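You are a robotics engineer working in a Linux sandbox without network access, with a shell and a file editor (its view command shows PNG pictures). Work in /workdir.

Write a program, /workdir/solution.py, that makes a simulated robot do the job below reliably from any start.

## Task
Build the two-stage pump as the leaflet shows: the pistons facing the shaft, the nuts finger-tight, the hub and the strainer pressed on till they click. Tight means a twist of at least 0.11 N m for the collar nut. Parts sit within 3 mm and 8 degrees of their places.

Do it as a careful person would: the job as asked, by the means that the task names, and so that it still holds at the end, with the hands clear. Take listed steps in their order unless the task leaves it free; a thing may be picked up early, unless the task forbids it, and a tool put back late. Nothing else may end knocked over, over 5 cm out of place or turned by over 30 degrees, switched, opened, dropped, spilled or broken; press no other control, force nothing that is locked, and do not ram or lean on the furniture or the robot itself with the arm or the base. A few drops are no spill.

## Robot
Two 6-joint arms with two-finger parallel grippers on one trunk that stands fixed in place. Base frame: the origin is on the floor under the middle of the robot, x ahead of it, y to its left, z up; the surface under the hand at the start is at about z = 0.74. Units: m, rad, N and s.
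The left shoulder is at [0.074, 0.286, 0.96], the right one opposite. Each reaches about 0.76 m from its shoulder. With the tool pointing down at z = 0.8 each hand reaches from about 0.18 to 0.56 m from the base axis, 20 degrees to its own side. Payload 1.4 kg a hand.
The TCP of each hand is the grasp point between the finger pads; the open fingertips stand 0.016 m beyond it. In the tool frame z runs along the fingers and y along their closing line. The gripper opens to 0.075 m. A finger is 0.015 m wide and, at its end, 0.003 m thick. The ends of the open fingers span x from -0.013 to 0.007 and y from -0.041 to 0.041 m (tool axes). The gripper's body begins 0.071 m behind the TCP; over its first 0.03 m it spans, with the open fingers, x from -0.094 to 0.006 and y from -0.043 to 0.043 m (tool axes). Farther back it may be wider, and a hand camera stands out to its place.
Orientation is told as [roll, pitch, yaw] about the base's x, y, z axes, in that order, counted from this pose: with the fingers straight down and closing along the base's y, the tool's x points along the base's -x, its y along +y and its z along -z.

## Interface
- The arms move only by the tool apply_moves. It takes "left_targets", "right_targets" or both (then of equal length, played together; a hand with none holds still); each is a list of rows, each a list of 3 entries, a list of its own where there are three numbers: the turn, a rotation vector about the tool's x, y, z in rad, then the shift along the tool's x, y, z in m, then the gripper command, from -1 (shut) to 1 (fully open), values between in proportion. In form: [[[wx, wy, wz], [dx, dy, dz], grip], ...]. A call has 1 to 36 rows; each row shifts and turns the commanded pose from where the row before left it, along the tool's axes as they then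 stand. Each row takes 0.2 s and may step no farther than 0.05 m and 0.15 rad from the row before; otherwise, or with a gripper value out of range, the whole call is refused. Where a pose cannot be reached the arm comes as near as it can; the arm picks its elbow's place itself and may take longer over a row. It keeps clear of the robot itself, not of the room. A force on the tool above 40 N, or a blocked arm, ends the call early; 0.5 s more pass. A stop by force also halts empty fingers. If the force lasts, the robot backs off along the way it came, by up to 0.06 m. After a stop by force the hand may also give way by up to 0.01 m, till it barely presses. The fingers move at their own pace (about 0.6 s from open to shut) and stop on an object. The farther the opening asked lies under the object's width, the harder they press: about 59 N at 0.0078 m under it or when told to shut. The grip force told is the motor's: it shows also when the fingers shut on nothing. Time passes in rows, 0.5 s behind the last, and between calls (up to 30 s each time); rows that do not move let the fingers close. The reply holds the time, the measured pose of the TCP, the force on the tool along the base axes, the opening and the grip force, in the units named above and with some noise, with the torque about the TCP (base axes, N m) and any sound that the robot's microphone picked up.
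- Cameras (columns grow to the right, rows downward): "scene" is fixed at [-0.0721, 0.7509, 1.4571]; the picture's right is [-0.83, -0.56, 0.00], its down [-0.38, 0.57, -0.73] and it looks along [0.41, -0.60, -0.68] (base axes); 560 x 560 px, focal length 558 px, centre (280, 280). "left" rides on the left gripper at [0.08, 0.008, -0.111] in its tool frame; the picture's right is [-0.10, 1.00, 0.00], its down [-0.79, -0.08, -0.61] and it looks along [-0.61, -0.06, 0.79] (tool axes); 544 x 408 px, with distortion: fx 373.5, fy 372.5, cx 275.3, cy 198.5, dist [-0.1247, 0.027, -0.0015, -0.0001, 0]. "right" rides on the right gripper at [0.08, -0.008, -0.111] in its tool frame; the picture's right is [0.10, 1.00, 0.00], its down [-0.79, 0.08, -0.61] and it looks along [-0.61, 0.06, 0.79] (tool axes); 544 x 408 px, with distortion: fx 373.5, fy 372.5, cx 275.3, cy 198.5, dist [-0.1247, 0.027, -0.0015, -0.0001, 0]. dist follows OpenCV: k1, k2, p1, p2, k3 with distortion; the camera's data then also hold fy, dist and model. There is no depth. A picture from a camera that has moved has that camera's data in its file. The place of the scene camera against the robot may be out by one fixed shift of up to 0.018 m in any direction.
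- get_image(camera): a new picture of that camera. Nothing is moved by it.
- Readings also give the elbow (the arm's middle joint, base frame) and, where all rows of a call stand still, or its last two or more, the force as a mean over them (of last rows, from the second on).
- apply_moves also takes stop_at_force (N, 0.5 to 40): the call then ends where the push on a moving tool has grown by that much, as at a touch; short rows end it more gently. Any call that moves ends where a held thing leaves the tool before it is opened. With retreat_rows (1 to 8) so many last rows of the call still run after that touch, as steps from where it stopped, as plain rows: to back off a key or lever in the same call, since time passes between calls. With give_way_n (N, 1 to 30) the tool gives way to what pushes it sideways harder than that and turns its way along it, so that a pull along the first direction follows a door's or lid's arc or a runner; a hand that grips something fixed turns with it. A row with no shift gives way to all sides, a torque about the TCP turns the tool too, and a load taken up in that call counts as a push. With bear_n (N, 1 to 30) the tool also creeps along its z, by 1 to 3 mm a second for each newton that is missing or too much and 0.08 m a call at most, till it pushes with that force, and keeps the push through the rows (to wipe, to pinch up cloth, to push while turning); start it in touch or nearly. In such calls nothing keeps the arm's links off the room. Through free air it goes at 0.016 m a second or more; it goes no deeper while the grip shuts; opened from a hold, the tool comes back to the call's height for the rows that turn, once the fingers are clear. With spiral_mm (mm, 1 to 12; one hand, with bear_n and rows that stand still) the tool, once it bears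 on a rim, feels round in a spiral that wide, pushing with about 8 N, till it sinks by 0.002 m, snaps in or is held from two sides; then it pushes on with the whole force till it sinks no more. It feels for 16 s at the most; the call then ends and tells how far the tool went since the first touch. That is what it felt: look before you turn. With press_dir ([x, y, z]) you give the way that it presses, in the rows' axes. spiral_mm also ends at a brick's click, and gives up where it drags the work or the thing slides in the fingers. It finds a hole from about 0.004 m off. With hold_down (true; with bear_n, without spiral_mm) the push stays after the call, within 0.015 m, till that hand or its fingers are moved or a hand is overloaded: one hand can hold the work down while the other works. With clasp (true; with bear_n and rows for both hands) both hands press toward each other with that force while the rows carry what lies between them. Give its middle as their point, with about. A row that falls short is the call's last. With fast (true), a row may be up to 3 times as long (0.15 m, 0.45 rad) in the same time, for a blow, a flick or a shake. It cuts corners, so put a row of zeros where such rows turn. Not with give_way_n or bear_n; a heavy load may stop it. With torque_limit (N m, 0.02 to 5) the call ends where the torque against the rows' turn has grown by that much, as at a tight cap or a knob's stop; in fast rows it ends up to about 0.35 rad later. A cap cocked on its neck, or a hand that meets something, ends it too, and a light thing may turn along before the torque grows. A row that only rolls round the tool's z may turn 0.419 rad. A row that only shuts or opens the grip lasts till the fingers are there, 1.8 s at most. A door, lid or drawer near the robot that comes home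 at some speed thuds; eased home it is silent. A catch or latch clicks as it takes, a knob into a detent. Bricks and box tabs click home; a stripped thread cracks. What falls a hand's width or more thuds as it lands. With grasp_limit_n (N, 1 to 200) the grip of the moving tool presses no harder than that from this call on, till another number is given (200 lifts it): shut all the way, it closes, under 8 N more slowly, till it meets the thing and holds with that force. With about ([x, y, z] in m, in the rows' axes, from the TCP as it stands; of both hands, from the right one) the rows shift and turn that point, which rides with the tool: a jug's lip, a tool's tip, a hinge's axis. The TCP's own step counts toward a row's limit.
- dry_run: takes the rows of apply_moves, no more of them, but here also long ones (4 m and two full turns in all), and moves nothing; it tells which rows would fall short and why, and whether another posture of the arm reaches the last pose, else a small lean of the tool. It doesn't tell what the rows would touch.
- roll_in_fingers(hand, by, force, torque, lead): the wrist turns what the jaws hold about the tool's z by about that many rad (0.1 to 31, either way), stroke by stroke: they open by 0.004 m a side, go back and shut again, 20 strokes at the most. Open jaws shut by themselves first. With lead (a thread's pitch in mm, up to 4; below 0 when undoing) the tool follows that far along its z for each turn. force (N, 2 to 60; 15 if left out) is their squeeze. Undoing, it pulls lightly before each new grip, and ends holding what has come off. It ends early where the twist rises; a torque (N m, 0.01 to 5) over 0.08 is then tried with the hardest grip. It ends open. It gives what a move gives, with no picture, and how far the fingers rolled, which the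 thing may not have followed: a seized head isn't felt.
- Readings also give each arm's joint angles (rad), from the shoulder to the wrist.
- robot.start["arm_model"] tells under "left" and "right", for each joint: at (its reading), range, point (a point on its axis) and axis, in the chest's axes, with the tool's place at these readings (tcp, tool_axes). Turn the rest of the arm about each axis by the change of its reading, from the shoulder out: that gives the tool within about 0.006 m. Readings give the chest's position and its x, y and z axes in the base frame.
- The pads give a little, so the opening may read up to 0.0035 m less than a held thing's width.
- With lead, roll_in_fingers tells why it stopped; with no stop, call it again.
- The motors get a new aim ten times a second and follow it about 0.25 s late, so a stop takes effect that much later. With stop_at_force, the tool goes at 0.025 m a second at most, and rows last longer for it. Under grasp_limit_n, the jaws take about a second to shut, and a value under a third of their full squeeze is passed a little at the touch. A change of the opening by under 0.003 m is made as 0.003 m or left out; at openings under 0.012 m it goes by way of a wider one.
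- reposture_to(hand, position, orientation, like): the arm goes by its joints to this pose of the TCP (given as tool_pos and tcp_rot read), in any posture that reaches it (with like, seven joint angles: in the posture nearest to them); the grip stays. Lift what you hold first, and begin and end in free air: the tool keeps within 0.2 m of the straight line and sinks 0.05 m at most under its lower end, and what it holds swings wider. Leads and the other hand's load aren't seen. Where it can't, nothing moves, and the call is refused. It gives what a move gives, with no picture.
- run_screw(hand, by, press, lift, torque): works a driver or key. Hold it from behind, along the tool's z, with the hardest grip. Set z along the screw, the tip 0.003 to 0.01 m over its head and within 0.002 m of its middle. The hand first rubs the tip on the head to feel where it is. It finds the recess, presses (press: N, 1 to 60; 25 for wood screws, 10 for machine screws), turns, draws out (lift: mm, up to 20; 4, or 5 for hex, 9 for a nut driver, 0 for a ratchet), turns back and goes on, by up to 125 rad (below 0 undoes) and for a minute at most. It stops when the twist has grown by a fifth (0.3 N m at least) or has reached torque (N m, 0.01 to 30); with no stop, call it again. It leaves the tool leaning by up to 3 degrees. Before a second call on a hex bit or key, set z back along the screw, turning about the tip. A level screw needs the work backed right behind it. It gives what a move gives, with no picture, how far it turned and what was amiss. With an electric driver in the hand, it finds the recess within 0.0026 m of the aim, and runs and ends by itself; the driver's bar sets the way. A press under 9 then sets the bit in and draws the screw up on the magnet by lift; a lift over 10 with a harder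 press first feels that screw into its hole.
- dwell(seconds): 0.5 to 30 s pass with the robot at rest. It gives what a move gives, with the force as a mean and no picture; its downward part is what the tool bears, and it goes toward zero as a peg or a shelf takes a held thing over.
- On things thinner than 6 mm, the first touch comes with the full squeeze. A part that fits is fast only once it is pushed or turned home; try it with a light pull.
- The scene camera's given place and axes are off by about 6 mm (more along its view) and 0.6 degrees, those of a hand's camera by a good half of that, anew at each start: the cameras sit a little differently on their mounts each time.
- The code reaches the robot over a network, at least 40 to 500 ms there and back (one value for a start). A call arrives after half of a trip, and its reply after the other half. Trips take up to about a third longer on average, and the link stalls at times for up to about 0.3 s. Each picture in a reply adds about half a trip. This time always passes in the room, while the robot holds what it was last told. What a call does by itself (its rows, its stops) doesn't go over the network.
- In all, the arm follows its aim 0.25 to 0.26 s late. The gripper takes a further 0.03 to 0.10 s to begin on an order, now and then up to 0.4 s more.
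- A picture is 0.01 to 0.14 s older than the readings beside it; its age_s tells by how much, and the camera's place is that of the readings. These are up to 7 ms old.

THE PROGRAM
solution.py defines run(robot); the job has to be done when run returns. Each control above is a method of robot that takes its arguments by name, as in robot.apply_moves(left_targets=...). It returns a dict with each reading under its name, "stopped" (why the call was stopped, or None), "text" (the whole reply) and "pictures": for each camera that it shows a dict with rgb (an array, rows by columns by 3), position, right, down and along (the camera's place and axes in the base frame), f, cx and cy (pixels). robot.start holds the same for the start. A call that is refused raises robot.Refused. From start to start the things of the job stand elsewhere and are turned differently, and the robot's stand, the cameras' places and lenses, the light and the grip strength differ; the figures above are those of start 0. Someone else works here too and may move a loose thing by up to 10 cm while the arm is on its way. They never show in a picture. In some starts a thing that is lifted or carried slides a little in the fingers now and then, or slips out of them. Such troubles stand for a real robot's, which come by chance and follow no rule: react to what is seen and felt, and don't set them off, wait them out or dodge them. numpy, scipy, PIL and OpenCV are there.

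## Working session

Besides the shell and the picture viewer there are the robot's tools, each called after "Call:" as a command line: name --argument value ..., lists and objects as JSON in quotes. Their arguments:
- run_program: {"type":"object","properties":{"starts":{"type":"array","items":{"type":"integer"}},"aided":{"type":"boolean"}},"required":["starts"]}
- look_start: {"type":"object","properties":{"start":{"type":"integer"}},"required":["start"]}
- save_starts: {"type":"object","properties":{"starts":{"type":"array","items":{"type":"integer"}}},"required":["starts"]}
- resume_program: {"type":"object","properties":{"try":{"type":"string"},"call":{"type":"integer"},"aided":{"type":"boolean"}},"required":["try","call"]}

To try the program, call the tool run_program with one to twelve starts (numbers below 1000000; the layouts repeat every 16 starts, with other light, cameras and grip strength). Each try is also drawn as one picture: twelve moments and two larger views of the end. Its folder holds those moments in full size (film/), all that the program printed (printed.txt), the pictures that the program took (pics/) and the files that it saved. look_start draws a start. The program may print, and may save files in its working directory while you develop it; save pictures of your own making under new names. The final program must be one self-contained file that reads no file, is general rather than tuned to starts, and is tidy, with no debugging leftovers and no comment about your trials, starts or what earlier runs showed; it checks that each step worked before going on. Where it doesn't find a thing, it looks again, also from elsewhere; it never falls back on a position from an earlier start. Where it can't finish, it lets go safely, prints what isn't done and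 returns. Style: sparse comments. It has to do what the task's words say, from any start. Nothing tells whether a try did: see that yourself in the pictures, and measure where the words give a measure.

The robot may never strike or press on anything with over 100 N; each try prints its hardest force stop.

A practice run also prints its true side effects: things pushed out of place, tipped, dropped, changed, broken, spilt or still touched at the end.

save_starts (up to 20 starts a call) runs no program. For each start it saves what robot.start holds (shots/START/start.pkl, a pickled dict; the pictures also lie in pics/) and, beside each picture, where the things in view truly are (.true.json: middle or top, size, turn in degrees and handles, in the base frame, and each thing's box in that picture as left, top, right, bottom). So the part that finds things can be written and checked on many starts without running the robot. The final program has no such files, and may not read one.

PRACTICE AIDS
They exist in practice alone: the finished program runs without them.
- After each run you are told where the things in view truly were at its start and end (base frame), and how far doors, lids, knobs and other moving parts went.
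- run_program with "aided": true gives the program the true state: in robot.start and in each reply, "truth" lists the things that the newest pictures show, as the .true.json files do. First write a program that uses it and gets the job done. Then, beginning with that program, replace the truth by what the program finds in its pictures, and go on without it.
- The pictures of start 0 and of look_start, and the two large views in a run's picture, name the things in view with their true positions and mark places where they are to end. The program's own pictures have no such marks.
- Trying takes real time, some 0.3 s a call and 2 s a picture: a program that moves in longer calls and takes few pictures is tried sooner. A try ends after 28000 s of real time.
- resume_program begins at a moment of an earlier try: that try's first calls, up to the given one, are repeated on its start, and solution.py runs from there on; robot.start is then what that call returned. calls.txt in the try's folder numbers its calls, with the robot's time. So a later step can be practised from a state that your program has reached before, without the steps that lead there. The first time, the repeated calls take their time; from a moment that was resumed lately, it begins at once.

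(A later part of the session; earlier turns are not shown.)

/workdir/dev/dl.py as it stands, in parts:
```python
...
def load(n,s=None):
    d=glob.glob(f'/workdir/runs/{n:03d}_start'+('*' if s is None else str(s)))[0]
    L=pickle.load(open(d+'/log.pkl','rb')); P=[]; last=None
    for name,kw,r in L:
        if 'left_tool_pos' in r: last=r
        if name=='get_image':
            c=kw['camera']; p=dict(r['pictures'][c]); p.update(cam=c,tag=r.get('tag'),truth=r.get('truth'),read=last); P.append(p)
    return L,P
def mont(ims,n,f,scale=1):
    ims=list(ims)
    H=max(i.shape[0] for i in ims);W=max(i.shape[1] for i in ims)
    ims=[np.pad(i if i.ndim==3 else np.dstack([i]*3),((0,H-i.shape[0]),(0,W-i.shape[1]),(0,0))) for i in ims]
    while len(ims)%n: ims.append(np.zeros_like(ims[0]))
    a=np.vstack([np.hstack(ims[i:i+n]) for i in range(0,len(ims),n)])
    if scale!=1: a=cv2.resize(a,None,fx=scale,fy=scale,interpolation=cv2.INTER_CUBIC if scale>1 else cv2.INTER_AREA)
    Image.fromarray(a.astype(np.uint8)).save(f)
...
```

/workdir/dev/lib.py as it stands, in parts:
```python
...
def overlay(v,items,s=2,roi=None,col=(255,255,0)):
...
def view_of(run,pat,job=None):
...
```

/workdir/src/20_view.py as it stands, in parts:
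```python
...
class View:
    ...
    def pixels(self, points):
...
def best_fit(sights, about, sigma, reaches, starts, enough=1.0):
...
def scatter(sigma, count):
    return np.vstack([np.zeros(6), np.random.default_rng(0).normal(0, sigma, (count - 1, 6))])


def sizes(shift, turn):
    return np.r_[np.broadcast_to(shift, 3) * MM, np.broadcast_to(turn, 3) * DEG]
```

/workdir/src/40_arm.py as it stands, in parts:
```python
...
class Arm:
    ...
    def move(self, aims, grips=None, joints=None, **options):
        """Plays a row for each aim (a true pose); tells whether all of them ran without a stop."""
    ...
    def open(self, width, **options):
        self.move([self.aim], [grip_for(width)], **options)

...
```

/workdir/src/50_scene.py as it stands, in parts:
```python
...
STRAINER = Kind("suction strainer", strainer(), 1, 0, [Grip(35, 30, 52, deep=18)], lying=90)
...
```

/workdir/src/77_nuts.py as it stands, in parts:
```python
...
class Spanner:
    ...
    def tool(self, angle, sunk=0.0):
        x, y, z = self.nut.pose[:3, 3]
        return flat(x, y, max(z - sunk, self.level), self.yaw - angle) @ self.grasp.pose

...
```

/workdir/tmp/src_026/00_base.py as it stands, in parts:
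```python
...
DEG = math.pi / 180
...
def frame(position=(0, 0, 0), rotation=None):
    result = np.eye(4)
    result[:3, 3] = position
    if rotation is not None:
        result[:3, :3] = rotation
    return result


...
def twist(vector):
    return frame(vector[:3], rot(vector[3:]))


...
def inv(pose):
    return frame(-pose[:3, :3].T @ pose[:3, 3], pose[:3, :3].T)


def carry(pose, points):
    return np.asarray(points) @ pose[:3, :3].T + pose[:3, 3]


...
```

```bash
cd /workdir; awk '/STATE 1 /{p=1} p' runs/035_start30/log.txt | head -40 | cut -c1-170
```

```text
 119 STATE 1 real 293 s sim 306
 119 drive shaft left 0.0195 True tool [0.000 0.000] [0.225 0.165 0.790] 15
 121   pump 0.689 128 [2.5 -0.7 -1.1 -0.1 -11.3 2.1] [1.8 1.8 1.8 11.5 10.4 9.2]
 121   seen gear board suction strainer drive shaft [0.3 -0.6 0.0 0.0 0.0 10.5]
 123   part 0.46 0.405 336 [-0.2 -0.1 2.4 0.0 0.0 1.0]
 126   closed 14.2 15 0 [0.3 0.3 -0.6 1.6 1.7 -1.5] [-1.000 0.900 0.600]
 128   held 0.496 226 [-0.9 0.1 -0.3 0.2 5.3 -2.5] wide 0.496 [-0.9 0.2 -0.3 0.2 6.0 -2.6]
 129 TROUBLE the drive shaft has slipped out 
 130 SEARCH drive shaft [0.294 0.138 0.858]
 130 views 4 0 0
 132   pump 0.578 352 [0.6 -0.1 -1.0 -3.7 7.5 -10.0] [0.9 0.7 0.9 4.1 5.4 3.0]
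 134   pump 0.584 574 [0.5 0.3 -2.2 1.4 4.1 2.3] [0.7 0.5 0.7 3.2 3.9 2.4]
 136   pump 0.649 395 [1.8 -2.1 -1.0 9.6 -0.5 0.4] [0.8 1.2 1.5 5.4 4.7 3.5]
 138   pump 0.635 539 [-0.7 -1.1 -1.7 -3.5 -2.4 0.8] [0.5 0.6 0.8 3.6 3.6 2.3]
 138 views 6 0.00909 0.0303
 140   pump 0.569 812 [1.3 0.5 -2.0 -5.1 -5.0 1.1] [0.7 0.6 0.9 3.0 3.0 2.6]
 142   pump 0.615 562 [-0.3 -0.4 0.1 -2.6 2.3 -0.1] [0.5 0.4 0.6 3.1 3.0 2.3]
 142 drive shaft right 10.9 False tool [41.2 -2.3] [0.190 0.073 0.758] 15
 146 TROUBLE OpenCV(4.12.0) /io/opencv/modules/calib3d/src/undistort.dispatch.cpp:347: error: (-215:Assertion failed) CV_IS_MAT(_src) && CV_IS_MAT(_dst) && (_src->rows ==
 Traceback (most recent call last):
  File "solution.py", line 2602, in persist
    return action(*arguments)
  File "solution.py", line 2694, in step
    self.placed = self.install(kind)
                  ~~~~~~~~~~~~^^^^^^
  File "solution.py", line 2675, in install
    plan = handler.fetch(seat)
  File "solution.py", line 2335, in fetch
    if not self.approach(plan):
           ~~~~~~~~~~~~~^^^^^^
  File "solution.py", line 2205, in approach
    seen = take_stock(view, scene, close=True)
  File "solution.py", line 1534, in take_stock
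    for new in sightings(view, scene):
               ~~~~~~~~~^^^^^^^^^^^^^
  File "solution.py", line 1503, in sightings
    for kind, placed in candidates(view, scene, floor_for):
                        ~~~~~~~~~~^^^^^^^^^^^^^^^^^^^^^^^^
  File "solution.py", line 1489, in candidates
    found += suspects(view, astray, known, lambda spot: scene.floor.grown(15)[scene.floor.cells(spot)] > level - 0.02, level)
```

```bash
cd /workdir; awk '$1>=108 && $1<=300' runs/035_start35/log.txt | grep -v "  pump \|  held " | cut -c1-170
```

```text
 113 ('coupling hub', 5.0) ('gear board', 5.0) ('shaft bearing', 5.0) ('eccentric bearing', 5.0) ('collar nut', 5.0) ('bronze spacer', 5.0) ('piston element', 5.0) ('port
 113 STATE survey real 308 s sim 332
 113 idler gear right 2.47 True tool [-23.3 -0.0] [0.194 -0.059 0.761] 12
 115   seen piston element collar nut idler gear collar nut [-0.229 -0.410 -0.000 -0.000 0.000 0.191]
 117   part 0.475 0.438 168 [0.265 0.050 0.820 0.000 0.000 -0.578]
 119   closed 10.9 12 0 [-1.2 -0.1 0.4 4.0 -7.8 -6.7] [-0.600 -1.000 1.300]
 123   align [-1.9 3.1 1.1 14.0 17.4 -2.5]
 125   align [-0.073 -0.060 -0.147 -0.959 0.397 -0.998]
 128   align [0.3 0.2 -0.2 -1.7 -1.9 -0.2]
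 129   press -0.743 [1.7 -0.9 1.3 -16.7 -3.7 3.3] [0.5 -2.4 5.5] 
 130   home -0.717 [1.0 -3.7 9.5] 
 135   fitted idler gear 0.613 209 [0.1 0.1 -0.0 -7.3 3.5 -17.5] [-0.1 -29.9 21.0 -8.4 -3.0 1553.2]
 135 STATE 1 real 346 s sim 377
 135 drive shaft left 2.29 True tool [27.8 -0.0] [0.645 0.334 0.790] 15
 138   seen drive shaft suction strainer [-2.2 -1.0 0.0 0.0 0.0 4.9]
 140   part 0.496 0.44 314 [0.3 -1.0 3.2 0.0 0.0 -4.3]
 148   closed 14.4 15 0 [-2.9 0.1 -2.3 0.6 -6.4 1.9] [3.6 0.2 0.8]
 152   fitted idler gear 0.465 124 [-0.2 -0.1 0.3 7.5 -7.0 18.9] [-0.0 -30.1 21.3 2.9 -2.7 1572.2]
 152   align [5.4 -4.4 1.4 -23.9 -25.9 -9.6]
 155   fitted idler gear 0.511 125 [-0.1 -0.1 0.1 2.2 -1.6 -10.1] [0.0 -30.2 21.4 5.9 -2.2 1562.1]
 155   align [-0.3 -0.2 1.6 -5.6 1.4 4.4]
 161   fitted idler gear 0.471 125 [-0.0 0.0 0.0 -1.1 1.4 -1.8] [0.0 -30.2 21.4 4.0 -1.9 1560.3]
 161   align [-1.0 0.5 -0.6 2.3 -0.2 -1.2]
 163   fitted idler gear 0.498 128 [-0.0 -0.0 0.0 0.3 1.9 -2.7] [0.0 -30.2 21.5 2.7 -0.2 1557.6]
 163   align [-0.3 -0.9 0.3 -3.1 0.1 -3.8]
 168   press 17.3 [-1.4 -1.0 -16.8 -0.3 1.7 1.8] [-2.6 0.9 4.7] 
 169   spiral 16.6 [-3.1 0.9 7.5] the left tool went since the first touch: [-0.0002, 0.0001, -0.0006]
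 170   press 16.6 [-3.0 0.7 -16.2 38.2 22.3 16.7] [-1.2 -0.9 3.9] 
 173   fitted idler gear 0.495 123 [-0.0 -0.0 0.1 1.1 1.5 -1.6] [0.1 -30.2 21.5 2.5 1.9 1556.1]
 173   align [-1.0 1.2 2.1 56.5 23.1 20.2]
 178   fitted idler gear 0.486 145 [0.0 0.0 0.0 -1.5 1.7 -8.5] [0.0 -30.2 21.6 0.0 2.1 1547.6]
 178   align [-1.9 -3.3 -0.1 -4.6 0.0 4.6]
 183   fitted idler gear 0.487 127 [-0.0 0.0 0.0 -1.2 0.2 7.9] [0.0 -30.3 21.6 -1.2 1.3 1555.5]
 183   align [-1.9 0.1 -1.2 -0.4 1.8 -8.7]
 188   press 16.9 [-1.8 -0.6 -16.3 0.2 -0.1 -0.6] [-1.7 1.8 6.5] 
 189   press 17 [-2.0 -0.4 -16.6 1.5 1.4 -0.6] [-2.0 0.8 4.0] 
 190   spiral 16.6 [-5.2 3.2 7.9] the left tool went since the first touch: [0.001, -0.0001, -0.0001]
 191   press 17 [-3.1 1.3 -16.4 30.4 -3.0 14.2] [-2.4 1.1 6.2] 
 194   fitted idler gear 0.513 125 [-0.0 -0.0 0.0 0.2 1.5 -2.5] [0.0 -30.3 21.6 -2.2 2.6 1553.0]
 194   align [-1.3 1.7 1.9 44.7 -20.5 16.2]
 199   fitted idler gear 0.481 148 [-0.0 0.0 0.0 -0.6 0.9 -6.4] [0.0 -30.3 21.7 -3.4 2.9 1546.6]
 199   align [-2.0 -2.9 -0.4 -11.5 0.3 3.4]
 204   fitted idler gear 0.484 130 [-0.0 0.0 0.0 -0.7 0.4 4.9] [0.0 -30.3 21.7 -4.2 2.7 1551.5]
 204   align [-0.6 1.0 -0.2 2.6 1.6 -5.5]
 209   press 16.4 [0.4 -1.3 -15.7 -0.9 -1.8 1.4] [-2.2 2.3 6.6] 
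 210   press 15.9 [0.7 -0.7 -15.7 -2.3 -3.4 1.4] [-2.8 3.3 2.8] 
 211   spiral 15.2 [-2.0 1.1 9.2] the left tool went since the first touch: [-0.0006, 0.0001, -0.0009]
 212   press 15.2 [-2.1 1.0 -14.7 44.6 43.9 5.6] [-0.5 0.8 5.7] 
 215   fitted idler gear 0.518 120 [0.0 0.0 -0.0 -0.0 1.4 5.2] [-0.0 -30.3 21.7 -5.3 3.8 1556.7]
 215   align [2.8 -1.7 3.1 54.5 50.6 -2.9]
 220   fitted idler gear 0.483 146 [-0.0 0.0 0.0 -0.8 0.6 -8.9] [-0.0 -30.3 21.7 -6.4 3.6 1547.8]
 220   align [-1.3 -2.8 -0.7 -3.3 1.4 7.0]
 225   fitted idler gear 0.481 133 [-0.0 0.0 0.1 -1.2 -0.9 5.8] [-0.0 -30.3 21.8 -6.6 2.0 1553.6]
 225   align [-1.3 -0.8 0.0 -4.0 5.1 -10.7]
 230   press 15.9 [-0.4 -1.9 -15.3 0.9 -1.0 -2.1] [-2.6 2.8 6.3] 
 231   press 15.9 [-0.8 -2.2 -15.3 0.9 -1.0 -4.1] [-2.9 1.4 6.3] 
 232   spiral 15.8 [0.4 -0.4 6.4] the left tool went since the first touch: [-0.0014, -0.0014, -0.0006]
 233   press 15.7 [-1.6 1.3 -14.9 33.4 39.2 5.2] [0.7 0.1 8.0] 
 235 TROUBLE the drive shaft doesn't go into its place 
 239   down 4.12
 242 drive shaft left 0.178 True tool [7.0 -0.0] [0.500 0.301 0.790] 15
 244   seen  [0.000 0.000 0.000 0.000 0.000 0.000]
 244   part 0.427 0.394 356 [3.2 0.3 2.3 0.0 0.0 -6.8]
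 246   part 0.433 0.386 355 [-0.2 -1.8 0.4 0.0 0.0 -5.1]
 253   closed 14.1 15 0 [1.0 0.6 0.7 -2.6 3.8 -2.6] [1.8 -0.4 -0.3]
 257   fitted idler gear 0.553 129 [-0.0 0.1 -0.0 -0.8 0.1 7.1] [-0.1 -30.4 21.8 -7.4 1.5 1560.7]
 257   align [3.4 -1.3 1.9 7.0 7.3 -6.1]
 262   fitted idler gear 0.558 144 [-0.0 -0.0 0.0 1.6 -0.0 -1.5] [-0.1 -30.4 21.8 -6.1 2.7 1559.2]
 262   align [0.7 -0.9 2.4 -3.8 -5.9 -1.3]
 268   fitted idler gear 0.559 151 [-0.0 0.0 0.0 0.5 0.6 1.9] [-0.1 -30.4 21.8 -6.2 3.6 1561.1]
 268   align [-1.6 -0.3 -0.7 3.0 0.4 2.4]
 273   fitted idler gear 0.541 150 [-0.0 0.0 0.0 0.2 0.6 -4.6] [-0.1 -30.4 21.8 -6.5 4.2 1556.6]
 273   align [0.8 -2.0 2.4 -6.4 -2.5 1.3]
 276   fitted idler gear 0.537 150 [-0.0 0.0 0.0 0.6 0.1 1.6] [-0.2 -30.4 21.8 -6.1 4.7 1558.1]
 276   align [-0.841 -0.457 0.048 0.301 1.169 1.316]
 279   press 16.3 [-0.4 0.6 -15.6 3.0 4.1 -2.7] [1.9 -1.2 6.5] 
 280   press 16.2 [-0.5 0.5 -15.6 3.1 4.1 -2.6] [1.6 -0.8 6.2] 
 281   spiral 15.4 [-1.3 0.5 6.4] the left tool went since the first touch: [0.0004, 0.0, -0.0002]
 282   press 15.4 [-1.0 0.1 -15.0 12.4 -2.0 -2.2] [-2.4 2.1 4.2] 
 285   fitted idler gear 0.544 140 [-0.0 0.0 0.0 0.0 0.6 -1.5] [-0.2 -30.4 21.8 -6.5 5.2 1556.6]
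 285   align [-1.5 2.5 0.4 14.9 -3.1 -1.2]
 290   fitted idler gear 0.554 147 [-0.0 0.0 0.0 -0.1 0.5 -1.7] [-0.2 -30.4 21.9 -7.1 5.5 1554.8]
 290   align [1.3 -2.2 2.3 -3.4 -3.8 6.6]
 295   fitted idler gear 0.537 147 [-0.026 0.003 0.028 0.929 0.450 0.998] [-0.2 -30.5 21.9 -6.7 6.6 1555.8]
 295   align [-0.5 -0.0 -0.6 -0.1 -0.4 -2.4]
 300   press 2.34 [1.2 -0.9 -1.6 2.7 1.1 -2.3] [2.5 -2.2 7.4] 
```

```bash
cd /workdir; python dev/vv.py 035_start35 163:held 163:fitted 173:held 183:held 183:fitted 194:held 276:held 276:fitted 295:held -n 3 -r 70; grep "  held " runs/035_start35/log.txt | sed -n 6,40p | cut -c1-150
```

```text
9
 152   held 0.356 287 [-1.4 0.1 -0.5 2.0 17.2 -2.0] wide 0.382 [0.2 0.2 -2.4 1.0 6.2 5.7]
 155   held 0.351 288 [-0.1 -0.0 0.1 1.4 6.5 2.4] wide 0.368 [-0.6 0.0 -1.0 -0.4 -37.1 4.3]
 161   held 0.348 290 [0.2 -0.0 -0.1 1.4 2.7 2.5] wide 0.35 [0.7 -0.1 -0.4 2.6 10.1 5.1]
 163   held 0.356 289 [-0.1 0.0 0.1 1.4 2.3 3.0] wide 0.367 [-0.7 0.1 -1.0 -1.2 -45.9 2.0]
 173   held 0.347 289 [0.0 0.1 -0.0 1.0 1.9 0.4] wide 0.364 [0.2 0.2 -1.5 -2.3 -36.9 2.1]
 178   held 0.367 289 [0.279 -0.061 -0.198 0.402 0.590 0.250] wide 0.369 [0.8 -0.1 -0.4 1.2 5.5 1.1]
 183   held 0.363 289 [0.0 0.0 -0.0 0.7 3.1 -0.4] wide 0.372 [0.0 0.1 -1.3 -2.1 -36.2 -1.2]
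 194   held 0.345 289 [-0.0 0.1 0.0 0.7 0.5 2.6] wide 0.357 [0.0 0.1 -1.4 -1.8 -38.6 2.8]
 199   held 0.358 289 [0.264 -0.084 -0.163 0.508 0.533 0.161] wide 0.367 [-0.3 -0.0 -1.3 -2.4 -44.1 -2.0]
 204   held 0.36 289 [0.062 -0.012 -0.033 0.690 0.707 -0.152] wide 0.368 [1.1 0.1 -1.8 -2.7 -23.4 -0.4]
 215   held 0.359 269 [-0.1 0.0 0.1 0.3 1.6 1.1] wide 0.375 [-0.5 0.1 -1.2 -2.0 -45.0 3.6]
 220   held 0.365 291 [0.096 -0.055 -0.060 0.829 -0.330 0.867] wide 0.372 [-0.3 -0.0 -1.3 -1.7 -45.5 -0.9]
 225   held 0.352 290 [0.1 -0.0 -0.1 0.9 0.5 2.1] wide 0.357 [-0.5 0.0 -1.2 -1.5 -46.8 1.3]
 237   held 0.42 291 [0.3 -0.0 -0.3 -0.0 -4.1 -0.4] wide 0.451 [-0.2 0.1 -1.3 -3.5 -44.3 -1.1]
 255   held 0.437 270 [-0.2 0.2 0.4 1.7 -0.5 1.7] wide 0.441 [-1.0 0.2 1.3 2.5 -6.7 3.3]
 257   held 0.312 276 [-1.2 -0.1 -0.5 -0.0 20.9 7.7] wide 0.391 [-1.1 -0.1 -2.9 -1.8 -3.5 5.7]
 262   held 0.382 279 [0.047 0.028 -0.064 -0.539 -0.264 1.260] wide 0.382 [0.3 0.0 -0.4 -1.0 2.4 1.0]
 268   held 0.379 279 [-0.0 -0.0 0.0 -0.6 -0.4 -2.1] wide 0.38 [-0.1 -0.0 0.1 -1.5 -1.2 -3.1]
 273   held 0.396 279 [-0.062 -0.039 0.017 0.011 1.152 -0.174] wide 0.398 [-0.0 -0.0 0.0 -0.0 1.6 0.2]
 276   held 0.389 279 [0.032 0.031 -0.002 -0.032 -0.904 0.475] wide 0.391 [-0.1 0.0 0.1 -0.3 -1.9 0.4]
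 285   held 0.381 279 [-0.0 0.0 0.0 -0.5 0.0 3.0] wide 0.382 [-0.0 0.0 0.0 -0.8 -0.5 3.6]
 290   held 0.398 279 [-0.0 -0.1 0.0 -0.6 -0.0 -3.7] wide 0.4 [-0.1 -0.1 0.1 -0.7 -0.5 -4.1]
 295   held 0.383 279 [0.075 0.008 -0.066 -0.149 -0.715 -0.789] wide 0.387 [0.4 -0.0 -0.5 -0.3 2.3 -1.6]
 316   held 0.652 539 [-0.3 -0.1 -0.0 5.7 -7.2 14.4] wide 0.657 [-0.3 -0.1 -0.0 7.5 -7.6 14.9]
 318   held 0.616 539 [-0.2 0.0 -1.8 0.6 0.9 45.7] wide 0.619 [-0.2 0.0 -1.9 0.7 0.6 48.8]
 328   held 0.63 520 [-0.007 0.009 -0.009 -0.527 -0.024 1.173] wide 0.63 [-0.007 0.013 -0.008 -0.660 0.000 0.753]
 333   held 0.625 531 [-0.0 -0.0 0.0 0.2 0.8 -1.8] wide 0.626 [-0.0 -0.0 0.0 0.2 0.9 -1.9]
 338   held 0.63 521 [-0.001 -0.002 0.002 -0.006 -0.415 -0.237] wide 0.63 [0.000 -0.002 -0.001 -0.012 -0.453 -0.200]
 358   held 0.642 254 [0.3 0.1 0.0 0.7 -14.4 0.0] wide 0.66 [1.1 0.2 -0.6 0.6 -30.2 0.0]
 360   held 0.613 257 [0.1 0.1 -0.3 -0.2 -3.8 0.0] wide 0.62 [0.6 0.1 -0.7 -0.5 -10.7 0.0]
 362   held 0.618 257 [0.250 0.013 -0.261 -0.362 -1.242 0.000] wide 0.621 [0.7 0.1 -0.6 -1.1 -6.4 0.0]
 368   held 0.548 175 [0.2 0.0 -0.3 0.0 -3.0 0.0] wide 0.556 [0.8 0.0 -0.7 -0.5 -12.4 0.0]
 373   held 0.557 189 [0.1 0.1 -0.1 -0.4 -1.6 0.0] wide 0.562 [0.3 0.1 -0.3 -1.3 -6.0 0.0]
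 393   held 0.643 156 [-0.4 0.0 -0.6 0.1 -7.2 -6.8] wide 0.649 [-0.3 0.0 -0.7 -0.0 -11.9 -8.0]
 395   held 0.609 156 [0.0 0.0 0.1 -0.4 -3.6 -2.9] wide 0.61 [-0.0 0.0 0.2 -1.2 -5.8 -4.9]
```

View /workdir/tmp/v.png

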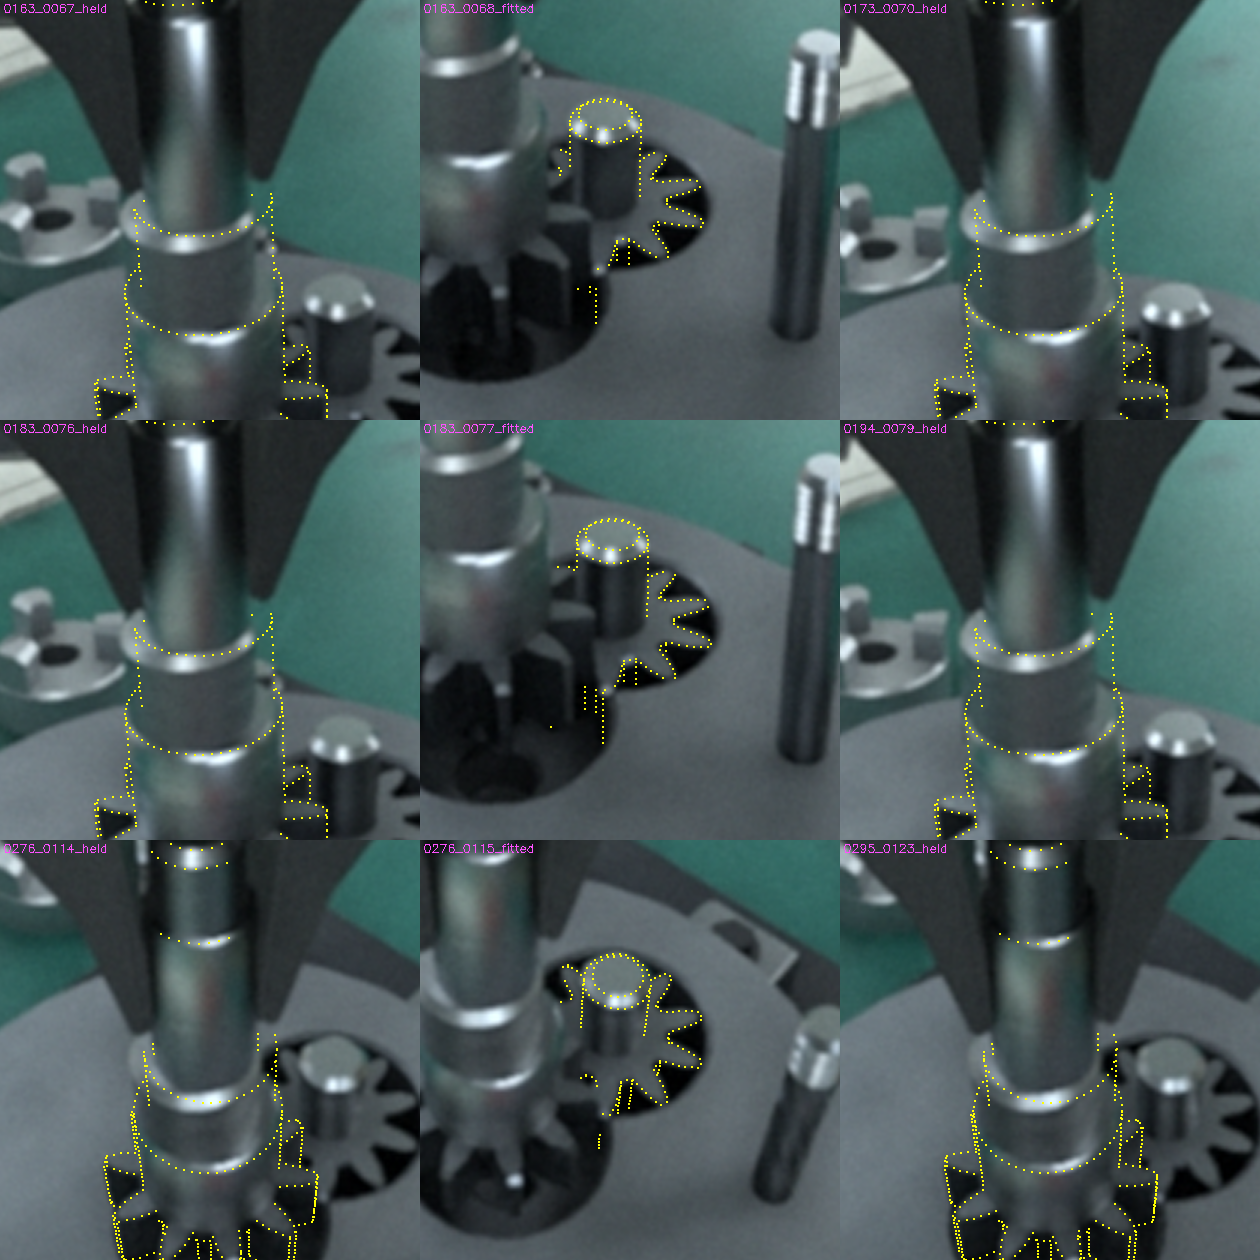

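```bash
cd /workdir; awk '$1>=878 && $1<=975' runs/035_start35/log.txt | grep -v "  pump \|fitted drive" | cut -c1-150; echo; awk '$1>=715 && $1<=830' runs/035_start42/log.txt | grep -v "  pump \|fitted drive" | cut -c1-150
```

```text
 883   closed 34.6 35 0 [-1.1 0.2 -0.2 -2.7 -0.1 -4.0] [-2.7 0.4 -0.1]
 885   held 0.359 222 [1.6 -0.2 0.4 -0.5 -11.9 -0.0] wide 0.591 [0.0 -0.1 1.4 -2.3 -136.8 -0.0]
 887   held 0.447 222 [0.4 -0.1 -0.3 -1.8 -0.1 -0.0] wide 0.453 [0.6 -0.1 -0.4 -4.1 0.3 -0.0]
 887   align [-0.7 3.5 -0.8 9.1 -5.2 -2.6]
 892   held 0.456 222 [0.0 -0.0 0.0 -0.8 -2.0 -0.0] wide 0.459 [-0.0 0.0 0.1 -2.2 -3.3 -0.0]
 892   align [0.8 -1.9 1.3 -3.5 -2.8 1.6]
 898   held 0.461 222 [0.070 -0.042 -0.060 -1.251 -0.420 -0.000] wide 0.463 [0.1 -0.0 -0.1 -3.0 -0.5 -0.0]
 898   align [-0.497 -0.585 -0.575 1.466 0.103 -1.033]
 903   press 11.5 [0.9 -1.4 -10.9 -1.8 -2.3 -0.1] [-0.1 0.3 5.8] 
 904   press 11.4 [0.8 -1.5 -10.9 -1.7 -2.4 -1.1] [-0.9 -0.2 4.9] 
 905   spiral 11.2 [-1.1 0.2 9.3] the left tool went since the first touch: [0.0001, 0.0004, -0.0004]
 906   press 11.1 [-1.8 -1.0 -10.4 49.7 44.4 7.5] [0.8 -1.8 7.3] 
 909   held 0.474 217 [-0.2 0.1 0.1 -0.7 6.0 -0.0] wide 0.479 [-0.4 0.1 0.1 -1.5 9.6 -0.0]
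 909   align [7.9 -9.3 2.5 56.9 51.0 11.1]
 914   held 0.476 221 [0.2 -0.0 -0.1 -1.0 -1.9 -0.0] wide 0.478 [0.3 -0.0 -0.2 -2.2 -2.5 -0.0]
 914   align [-0.7 -1.1 -0.6 -3.0 -7.7 -1.9]
 919   held 0.483 221 [-0.000 0.051 -0.018 -0.371 -0.322 -0.000] wide 0.487 [-0.0 0.1 0.0 -0.8 -1.6 -0.0]
 919   align [-1.5 -1.5 0.2 3.3 0.3 -2.7]
 924   press 10.5 [-0.4 -2.7 -9.9 -3.7 -0.4 -4.2] [-1.1 0.6 6.1] 
 925   press 10.4 [-0.8 -2.9 -9.8 -3.8 -0.4 -4.2] [-1.3 -0.3 5.7] 
 926   spiral 10.2 [1.1 -1.3 6.1] the left tool went since the first touch: [-0.0001, -0.0007, -0.0005]
 927   press 9.9 [0.1 0.5 -9.2 31.0 35.5 0.4] [-0.1 -0.3 6.8] 
 930   held 0.485 209 [-0.089 0.089 0.098 0.021 1.157 -0.000] wide 0.484 [-0.189 0.108 0.176 -0.065 1.147 -0.000]
 930   align [4.3 -4.7 1.4 42.2 52.5 1.4]
 935   held 0.471 210 [0.003 -0.024 -0.016 -0.472 0.248 -0.000] wide 0.472 [-0.008 -0.024 -0.007 -0.899 0.319 -0.000]
 935   align [1.9 -0.1 0.7 -4.1 -8.7 0.6]
 940   held 0.491 213 [-0.045 0.008 0.041 -0.276 0.227 -0.000] wide 0.491 [-0.077 0.016 0.063 -0.574 0.266 -0.000]
 940   align [-0.9 -1.1 -0.3 3.4 -2.8 1.4]
 945   press 11.1 [-0.3 -1.9 -10.6 -2.8 -2.9 -2.1] [-0.8 0.3 5.7] 
 946   press 11.1 [-0.3 -1.9 -10.5 -2.7 -3.0 -2.1] [-0.4 1.1 6.5] 
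 947   spiral 11.1 [-0.8 0.1 10.8] the left tool went since the first touch: [0.0001, -0.0002, -0.0002]
 948   press 10.7 [-1.4 -1.0 -9.9 25.7 16.9 7.1] [0.1 0.0 8.4] 
 951   held 0.485 209 [-0.071 0.067 0.079 -0.108 1.368 -0.000] wide 0.485 [-0.1 0.1 0.1 -0.3 1.7 -0.0]
 951   align [2.8 -6.0 1.0 26.7 18.5 8.9]
 956   held 0.469 220 [-0.010 -0.024 -0.002 -0.250 0.387 -0.000] wide 0.469 [-0.034 -0.024 0.020 -0.520 0.297 -0.000]
 956   align [-2.4 -1.5 -1.2 -4.3 1.3 -4.0]
 959   held 0.464 220 [0.116 0.001 -0.075 -0.231 -0.590 -0.000] wide 0.463 [0.153 -0.006 -0.104 -0.425 -0.330 -0.000]
 959   align [-0.2 0.1 -0.4 -0.6 -2.3 -0.8]
 960   press 11.6 [0.2 -1.1 -10.9 0.9 -1.0 -2.9] [-0.3 1.1 6.8] 
 961   press 11.4 [-0.1 -1.2 -10.8 0.9 -1.0 -2.9] [1.0 0.1 5.6] 
 962   spiral 1.59 [-3.0 2.2 2.6] the left tool went since the first touch: [0.0024, -0.0027, -0.0097]
 963   home -0.547 [-5.2 6.1 27.9] 
 964   home -2.58 [-5.8 6.8 28.9] 
 965   home -2.59 [-7.6 9.1 30.0] 
 972   pushed -0.246 [2.0 -0.5 28.8] heard: snap

 717 shaft bearing left 0.714 True tool [13.9 -0.0] [0.322 -0.060 0.745] 35
 719   seen shaft bearing [1.421 -1.313 0.000 0.000 0.000 -0.000]
 721   part 0.579 0.517 203 [-1.4 -1.1 -1.6 0.0 0.0 0.0]
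 725   closed 32.5 35 0 [0.9 0.0 -0.4 -1.9 1.0 5.1] [0.200 1.400 0.400]
 727   held 0.594 160 [-0.0 -0.3 0.2 0.1 4.4 0.0] wide 0.606 [-1.2 -0.3 0.7 -1.9 -46.0 0.0]
 729   held 0.651 161 [-0.6 0.0 0.4 -0.4 -6.2 -0.0] wide 0.662 [-1.8 0.0 1.1 0.4 -44.0 0.0]
 729   align [-0.8 -2.2 1.7 5.7 -7.9 6.0]
 735   held 0.657 158 [-1.1 0.0 0.8 0.2 -11.9 -0.0] wide 0.692 [-1.6 0.0 1.0 0.4 -31.4 0.0]
 735   align [0.3 0.2 -0.8 -7.7 24.7 1.1]
 740   held 0.675 158 [-0.5 0.0 0.3 0.3 -10.1 -0.0] wide 0.687 [-0.4 0.0 0.2 0.2 -23.7 0.0]
 740   align [0.9 1.4 -1.4 -8.3 11.9 3.3]
 745   held 0.693 158 [-0.2 0.0 0.1 0.1 -5.0 0.0] wide 0.694 [-0.1 0.0 0.1 0.2 -11.3 0.0]
 745   align [0.6 0.4 -1.1 2.2 0.0 3.1]
 748   press 10.4 [0.0 -0.1 -9.8 1.0 2.9 -1.9] [3.1 -1.4 5.4] 
 749   press 10.2 [-0.1 -0.4 -9.5 1.0 2.9 -1.9] [1.6 -0.6 7.1] 
 750   spiral 9.59 [-2.7 1.1 6.8] the left tool went since the first touch: [-0.0002, -0.0002, 0.0001]
 751   press 9.55 [-0.1 -0.3 -8.9 4.2 13.7 8.8] [-0.8 0.0 6.4] 
 754   held 0.673 102 [-0.4 -0.0 0.2 -0.1 -4.0 0.0] wide 0.673 [-0.5 0.0 0.4 -0.4 -6.2 0.0]
 754   align [-0.2 0.4 1.9 6.4 19.1 8.8]
 759   press 10.3 [-0.2 -0.0 -9.7 1.9 1.3 -0.8] [3.3 -1.9 6.0] 
 760   spiral 9.5 [-0.3 1.3 10.5] the left tool went since the first touch: [-0.0002, -0.0004, 0.0]
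 761   press 9.87 [1.4 2.9 -8.9 -4.4 6.3 3.6] [3.4 -0.9 9.2] 
 764   held 0.666 110 [-0.102 0.004 0.141 -0.008 -1.227 0.000] wide 0.668 [-0.215 0.018 0.249 -0.039 -0.494 0.000]
 764   align [-0.2 0.3 0.3 -2.4 18.6 3.2]
 769   press 9.99 [0.1 0.6 -9.7 -1.1 -0.2 -1.4] [-3.4 2.0 3.2] 
 770   spiral 9.58 [0.8 0.6 9.3] the left tool went since the first touch: [-0.0002, 0.0002, 0.0003]
 771   press 9.56 [0.2 -0.0 -9.0 9.8 14.2 -10.9] [-2.6 2.2 6.0] 
 774   held 0.643 107 [-0.142 0.023 0.101 -0.177 -0.505 0.000] wide 0.646 [-0.5 0.1 0.4 -0.5 3.4 0.0]
 774   align [0.2 0.4 1.0 11.7 36.7 -18.5]
 779   held 0.684 114 [-0.023 0.009 0.039 -0.015 0.863 0.000] wide 0.691 [-0.4 0.0 0.4 -0.2 6.6 0.0]
 779   align [0.1 -0.1 -0.3 -6.0 -4.1 2.7]
 780   press 10.1 [-0.1 0.2 -9.3 -3.4 -5.3 7.1] [2.1 0.7 7.8] 
 781   press 9.99 [-0.1 0.2 -9.5 -3.4 -5.3 7.1] [-0.7 1.3 5.2] 
 782   spiral 9.97 [-2.5 -0.3 7.6] the left tool went since the first touch: [0.0, 0.0005, 0.0006]
 783   press 10.4 [-1.8 -3.8 -9.7 38.4 -3.4 -3.2] [-0.5 -0.8 6.5] 
 785 TROUBLE the shaft bearing doesn't go into its place 
 787   held 0.608 161 [0.4 0.0 -0.3 -0.5 1.9 0.0] wide 0.616 [0.9 0.0 -0.9 -1.5 -2.7 0.0]
 789   down 0.885
 792 shaft bearing left 0.702 True tool [13.9 -0.0] [0.319 -0.060 0.745] 35
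 794   seen shaft bearing [0.8 -2.0 0.0 0.0 0.0 -0.0]
 796   part 0.587 0.529 202 [0.335 -0.832 -1.447 0.000 0.000 -0.000]
 801   closed 32.5 35 0 [-0.3 0.1 -0.9 -0.1 3.1 -2.4] [-0.1 2.4 4.6]
 803   held 0.587 161 [-0.580 -0.314 0.124 -0.233 -0.557 0.000] wide 0.625 [-1.4 -0.2 0.4 -1.8 -39.8 -0.0]
 805   held 0.507 163 [-1.4 0.0 0.7 -0.3 -17.9 -0.0] wide 0.548 [-1.8 0.0 1.2 -0.8 -33.5 0.0]
 805   align [4.3 -5.9 1.3 15.5 24.7 -12.3]
 808   held 0.567 162 [-0.032 0.023 0.042 -0.359 0.554 0.000] wide 0.571 [-0.2 0.0 0.2 -1.0 2.8 0.0]
 808   align [-1.1 -0.3 -1.5 -2.2 -2.9 -0.9]
 812   held 0.673 158 [0.017 0.032 -0.041 0.141 0.466 0.000] wide 0.672 [0.025 0.034 -0.051 0.342 0.643 0.000]
 812   align [0.7 0.2 2.3 7.5 11.1 -2.5]
 817   press 8.01 [-0.6 0.1 -7.3 -2.4 -1.5 1.5] [3.7 -1.6 7.0] 
 818   home 7.76 [2.7 -1.1 9.5] 
 825   pushed 0.103 [-3.6 -0.3 12.5] 
 829   fitted shaft bearing 0.653 33.8 [0.0 0.1 -0.0 -1.8 3.0 -0.0] [0.7 -0.5 86.8 13.8 -2.4 2302.5]
 829 STATE 12 real 2065 s sim 1.53e+03
 829 bronze spacer right 2.17 True tool [24.2 0.0] [0.534 -0.352 0.745] 24
```

```bash
cd /workdir; python dev/vv.py 035_start42 745:held 754:held 764:held 812:held -n 4 -r 70 -c; cp tmp/v.png tmp/v1.png;  python dev/vv.py 035_start35 885:held 898:held 909:held 959:held -n 4 -r 70 -c; python -c "
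import cv2,numpy as np
cv2.imwrite('tmp/v.png',np.vstack([cv2.imread('tmp/v1.png'),cv2.imread('tmp/v.png')]))"
```

```text
8
8
```

View /workdir/tmp/v.png

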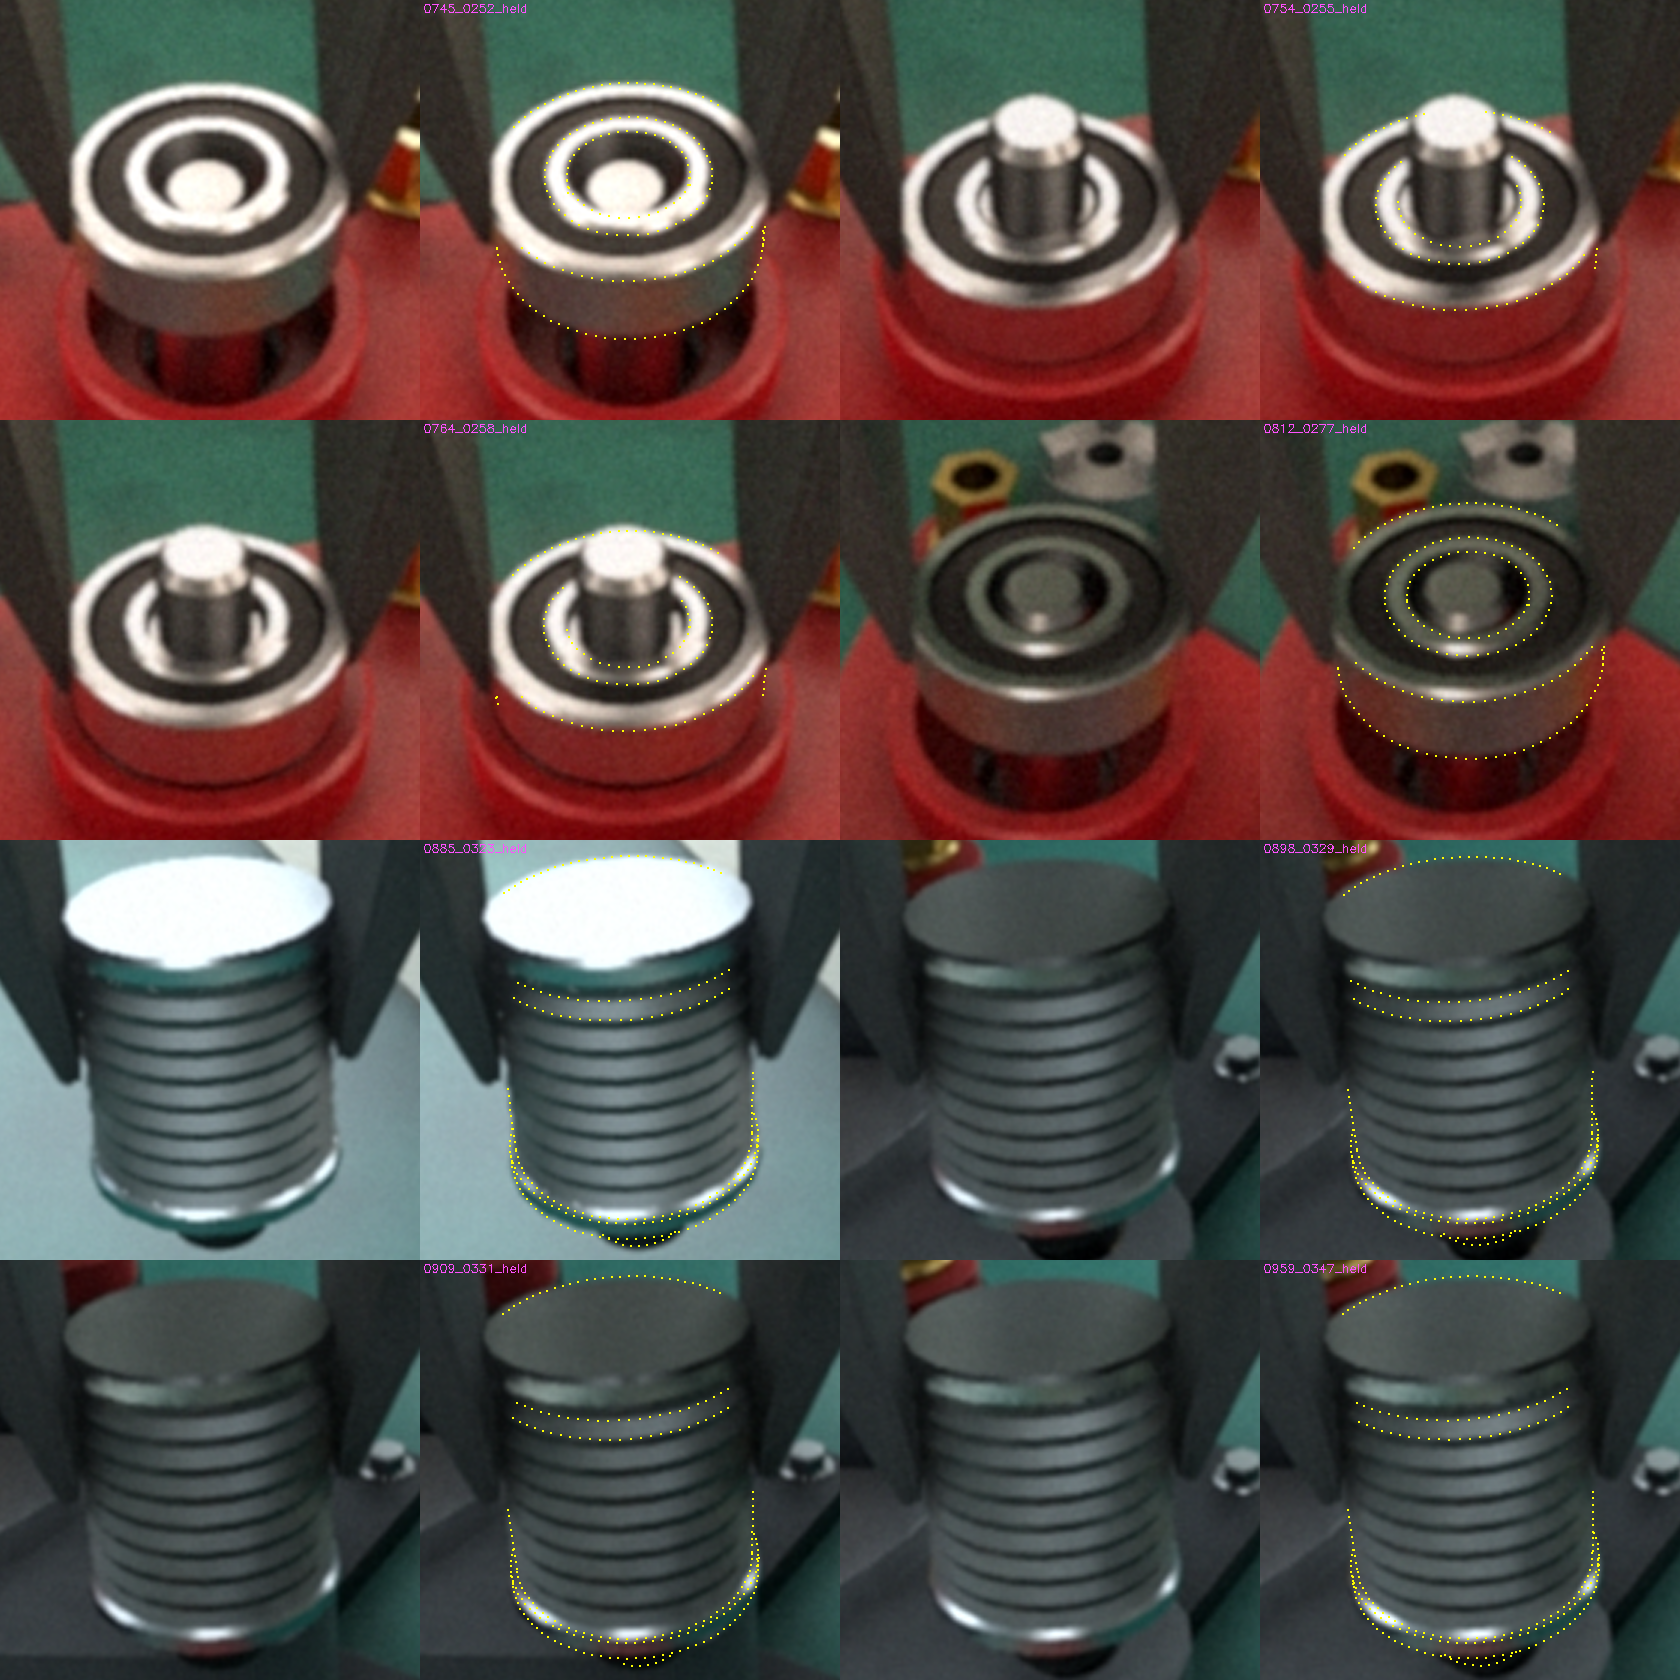

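```bash
cd /workdir/dev; cat > t48.py <<'E'
from lib import *
import re
# all held strainer views
rows=[]
for d in sorted(glob.glob('/workdir/runs/03[45]*')):
    for f in sorted(glob.glob(d+'/v/*held.pkl')):
        v=pickle.load(open(f,'rb'))
        if 'strainer' in v['solids'][0][0]:
            h=inv(v['tool'])@v['solids'][0][1]
            rows.append((d.split('/')[-1],f.split('/')[-1][:9],h))
last=None
for r,n,h in rows:
    if r!=last: print(r,n,(h[:3,3]*1e3).round(1),(h[:3,2]).round(3))
    last=r
pickle.dump(rows,open('/workdir/tmp/strainers.pkl','wb'))
E
python t48.py; cd ..; awk '$1>=868 && $1<=886' runs/035_start35/log.txt | cut -c1-150
```

```text
034_start17 0710_0237 [ 8.7 -0.2 45.1] [-0.23  0.   -0.97]
034_start18 0692_0257 [-0.9  0.1 45. ] [ 0.02 -0.   -1.  ]
034_start20 0750_0246 [ 0.2 -7.3 57.7] [-0.01  0.17 -0.99]
034_start21 0634_0213 [-18.6  -1.2  35.6] [ 0.66  0.03 -0.75]
035_start27 0751_0248 [ 2.1  0.3 46.1] [-0.03 -0.   -1.  ]
035_start29 0720_0234 [-1.4  0.2 43. ] [-0.01 -0.   -1.  ]
035_start32 0675_0227 [ 0.7 -0.2 44.8] [ 0.    0.01 -1.  ]
035_start35 0885_0323 [13.4 -0.2 45. ] [-0.36  0.   -0.93]
035_start42 0915_0315 [ 5.3 -0.2 46.2] [-0.14 -0.   -0.99]
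 870   pump 0.579 521 [0.4 0.3 0.5 -2.6 3.4 -0.3] [0.3 0.2 0.3 2.4 2.5 2.9]
 870   fitted coupling hub 0.532 316 [0.2 -0.3 0.6 -9.2 -4.4 1.2] [0.7 0.7 108.0 3.0 -3.1 1943.6]
 870 STATE 14 real 1688 s sim 1.72e+03
 870 suction strainer left 2.26 True tool [27.8 0.0] [0.644 0.208 0.766] 35
 873   seen suction strainer [-1.281 1.080 0.000 0.000 0.000 0.000]
 875   part 0.5 0.464 295 [-0.523 0.333 -0.911 0.000 -0.000 -0.000]
 883   closed 34.6 35 0 [-1.1 0.2 -0.2 -2.7 -0.1 -4.0] [-2.7 0.4 -0.1]
 885   held 0.359 222 [1.6 -0.2 0.4 -0.5 -11.9 -0.0] wide 0.591 [0.0 -0.1 1.4 -2.3 -136.8 -0.0]
```

```bash
cd /workdir/dev; cat > t49.py <<'E'
from lib import *
ims=[]
for run,n,pitch in (('035_start35','0885',27.8),('034_start17','0710',13.9),('035_start42','0915',7),('035_start29','0720',0)):
    v=view_of(run,n+'*held*'); pose=v.rec['solids'][0][1]; h=inv(v.tool)@pose
    cur=math.asin(-h[0,2]); about=frame(carry(v.tool,Z*.01),v.tool[:3,:3])
    p=about@twist([0,0,0,0,(pitch*DEG-cur),0])@inv(about)@pose
    f=best_fit([(v,STRAINER.shape,p,())],about,sizes((1.2,.4,1.2),(.3,.8,0)),(5,3,2),scatter(sizes((1.5,0,1.5),0),10))
    print(run,cur/DEG,math.asin(-(inv(v.tool)@p)[0,2])/DEG,f.quality,f.state*1e3); p=f.move@p
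    c=v.pixels(carry(p,STRAINER.shape.middle)[None])[0]
    ims+= [overlay(v,[],5,(c,75)),overlay(v,[(STRAINER.shape,p)],5,(c,75))]
mont([np.ascontiguousarray(i) for i in ims[::2]+ims[1::2]],4,'/workdir/tmp/v.png')
E
python t49.py
```

```text
035_start35 21.1578415763991 27.79994398773154 0.5125491092679971 [-1.26 -0.06 -0.2   0.05 -0.24 -0.  ]
034_start17 13.620503645027478 13.899999703014757 0.5172572709488056 [ 0.1  -0.02 -0.19  0.44 -5.79 -0.  ]
035_start42 8.363519765860422 7.000000933618292 0.5291053557259262 [-0.24 -0.11  0.46 -1.17 24.81  0.  ]
035_start29 0.3150758373454421 2.9160079304602995e-07 0.5090891511388863 [ 0.11  0.02 -0.22 -0.07  5.64  0.  ]
```

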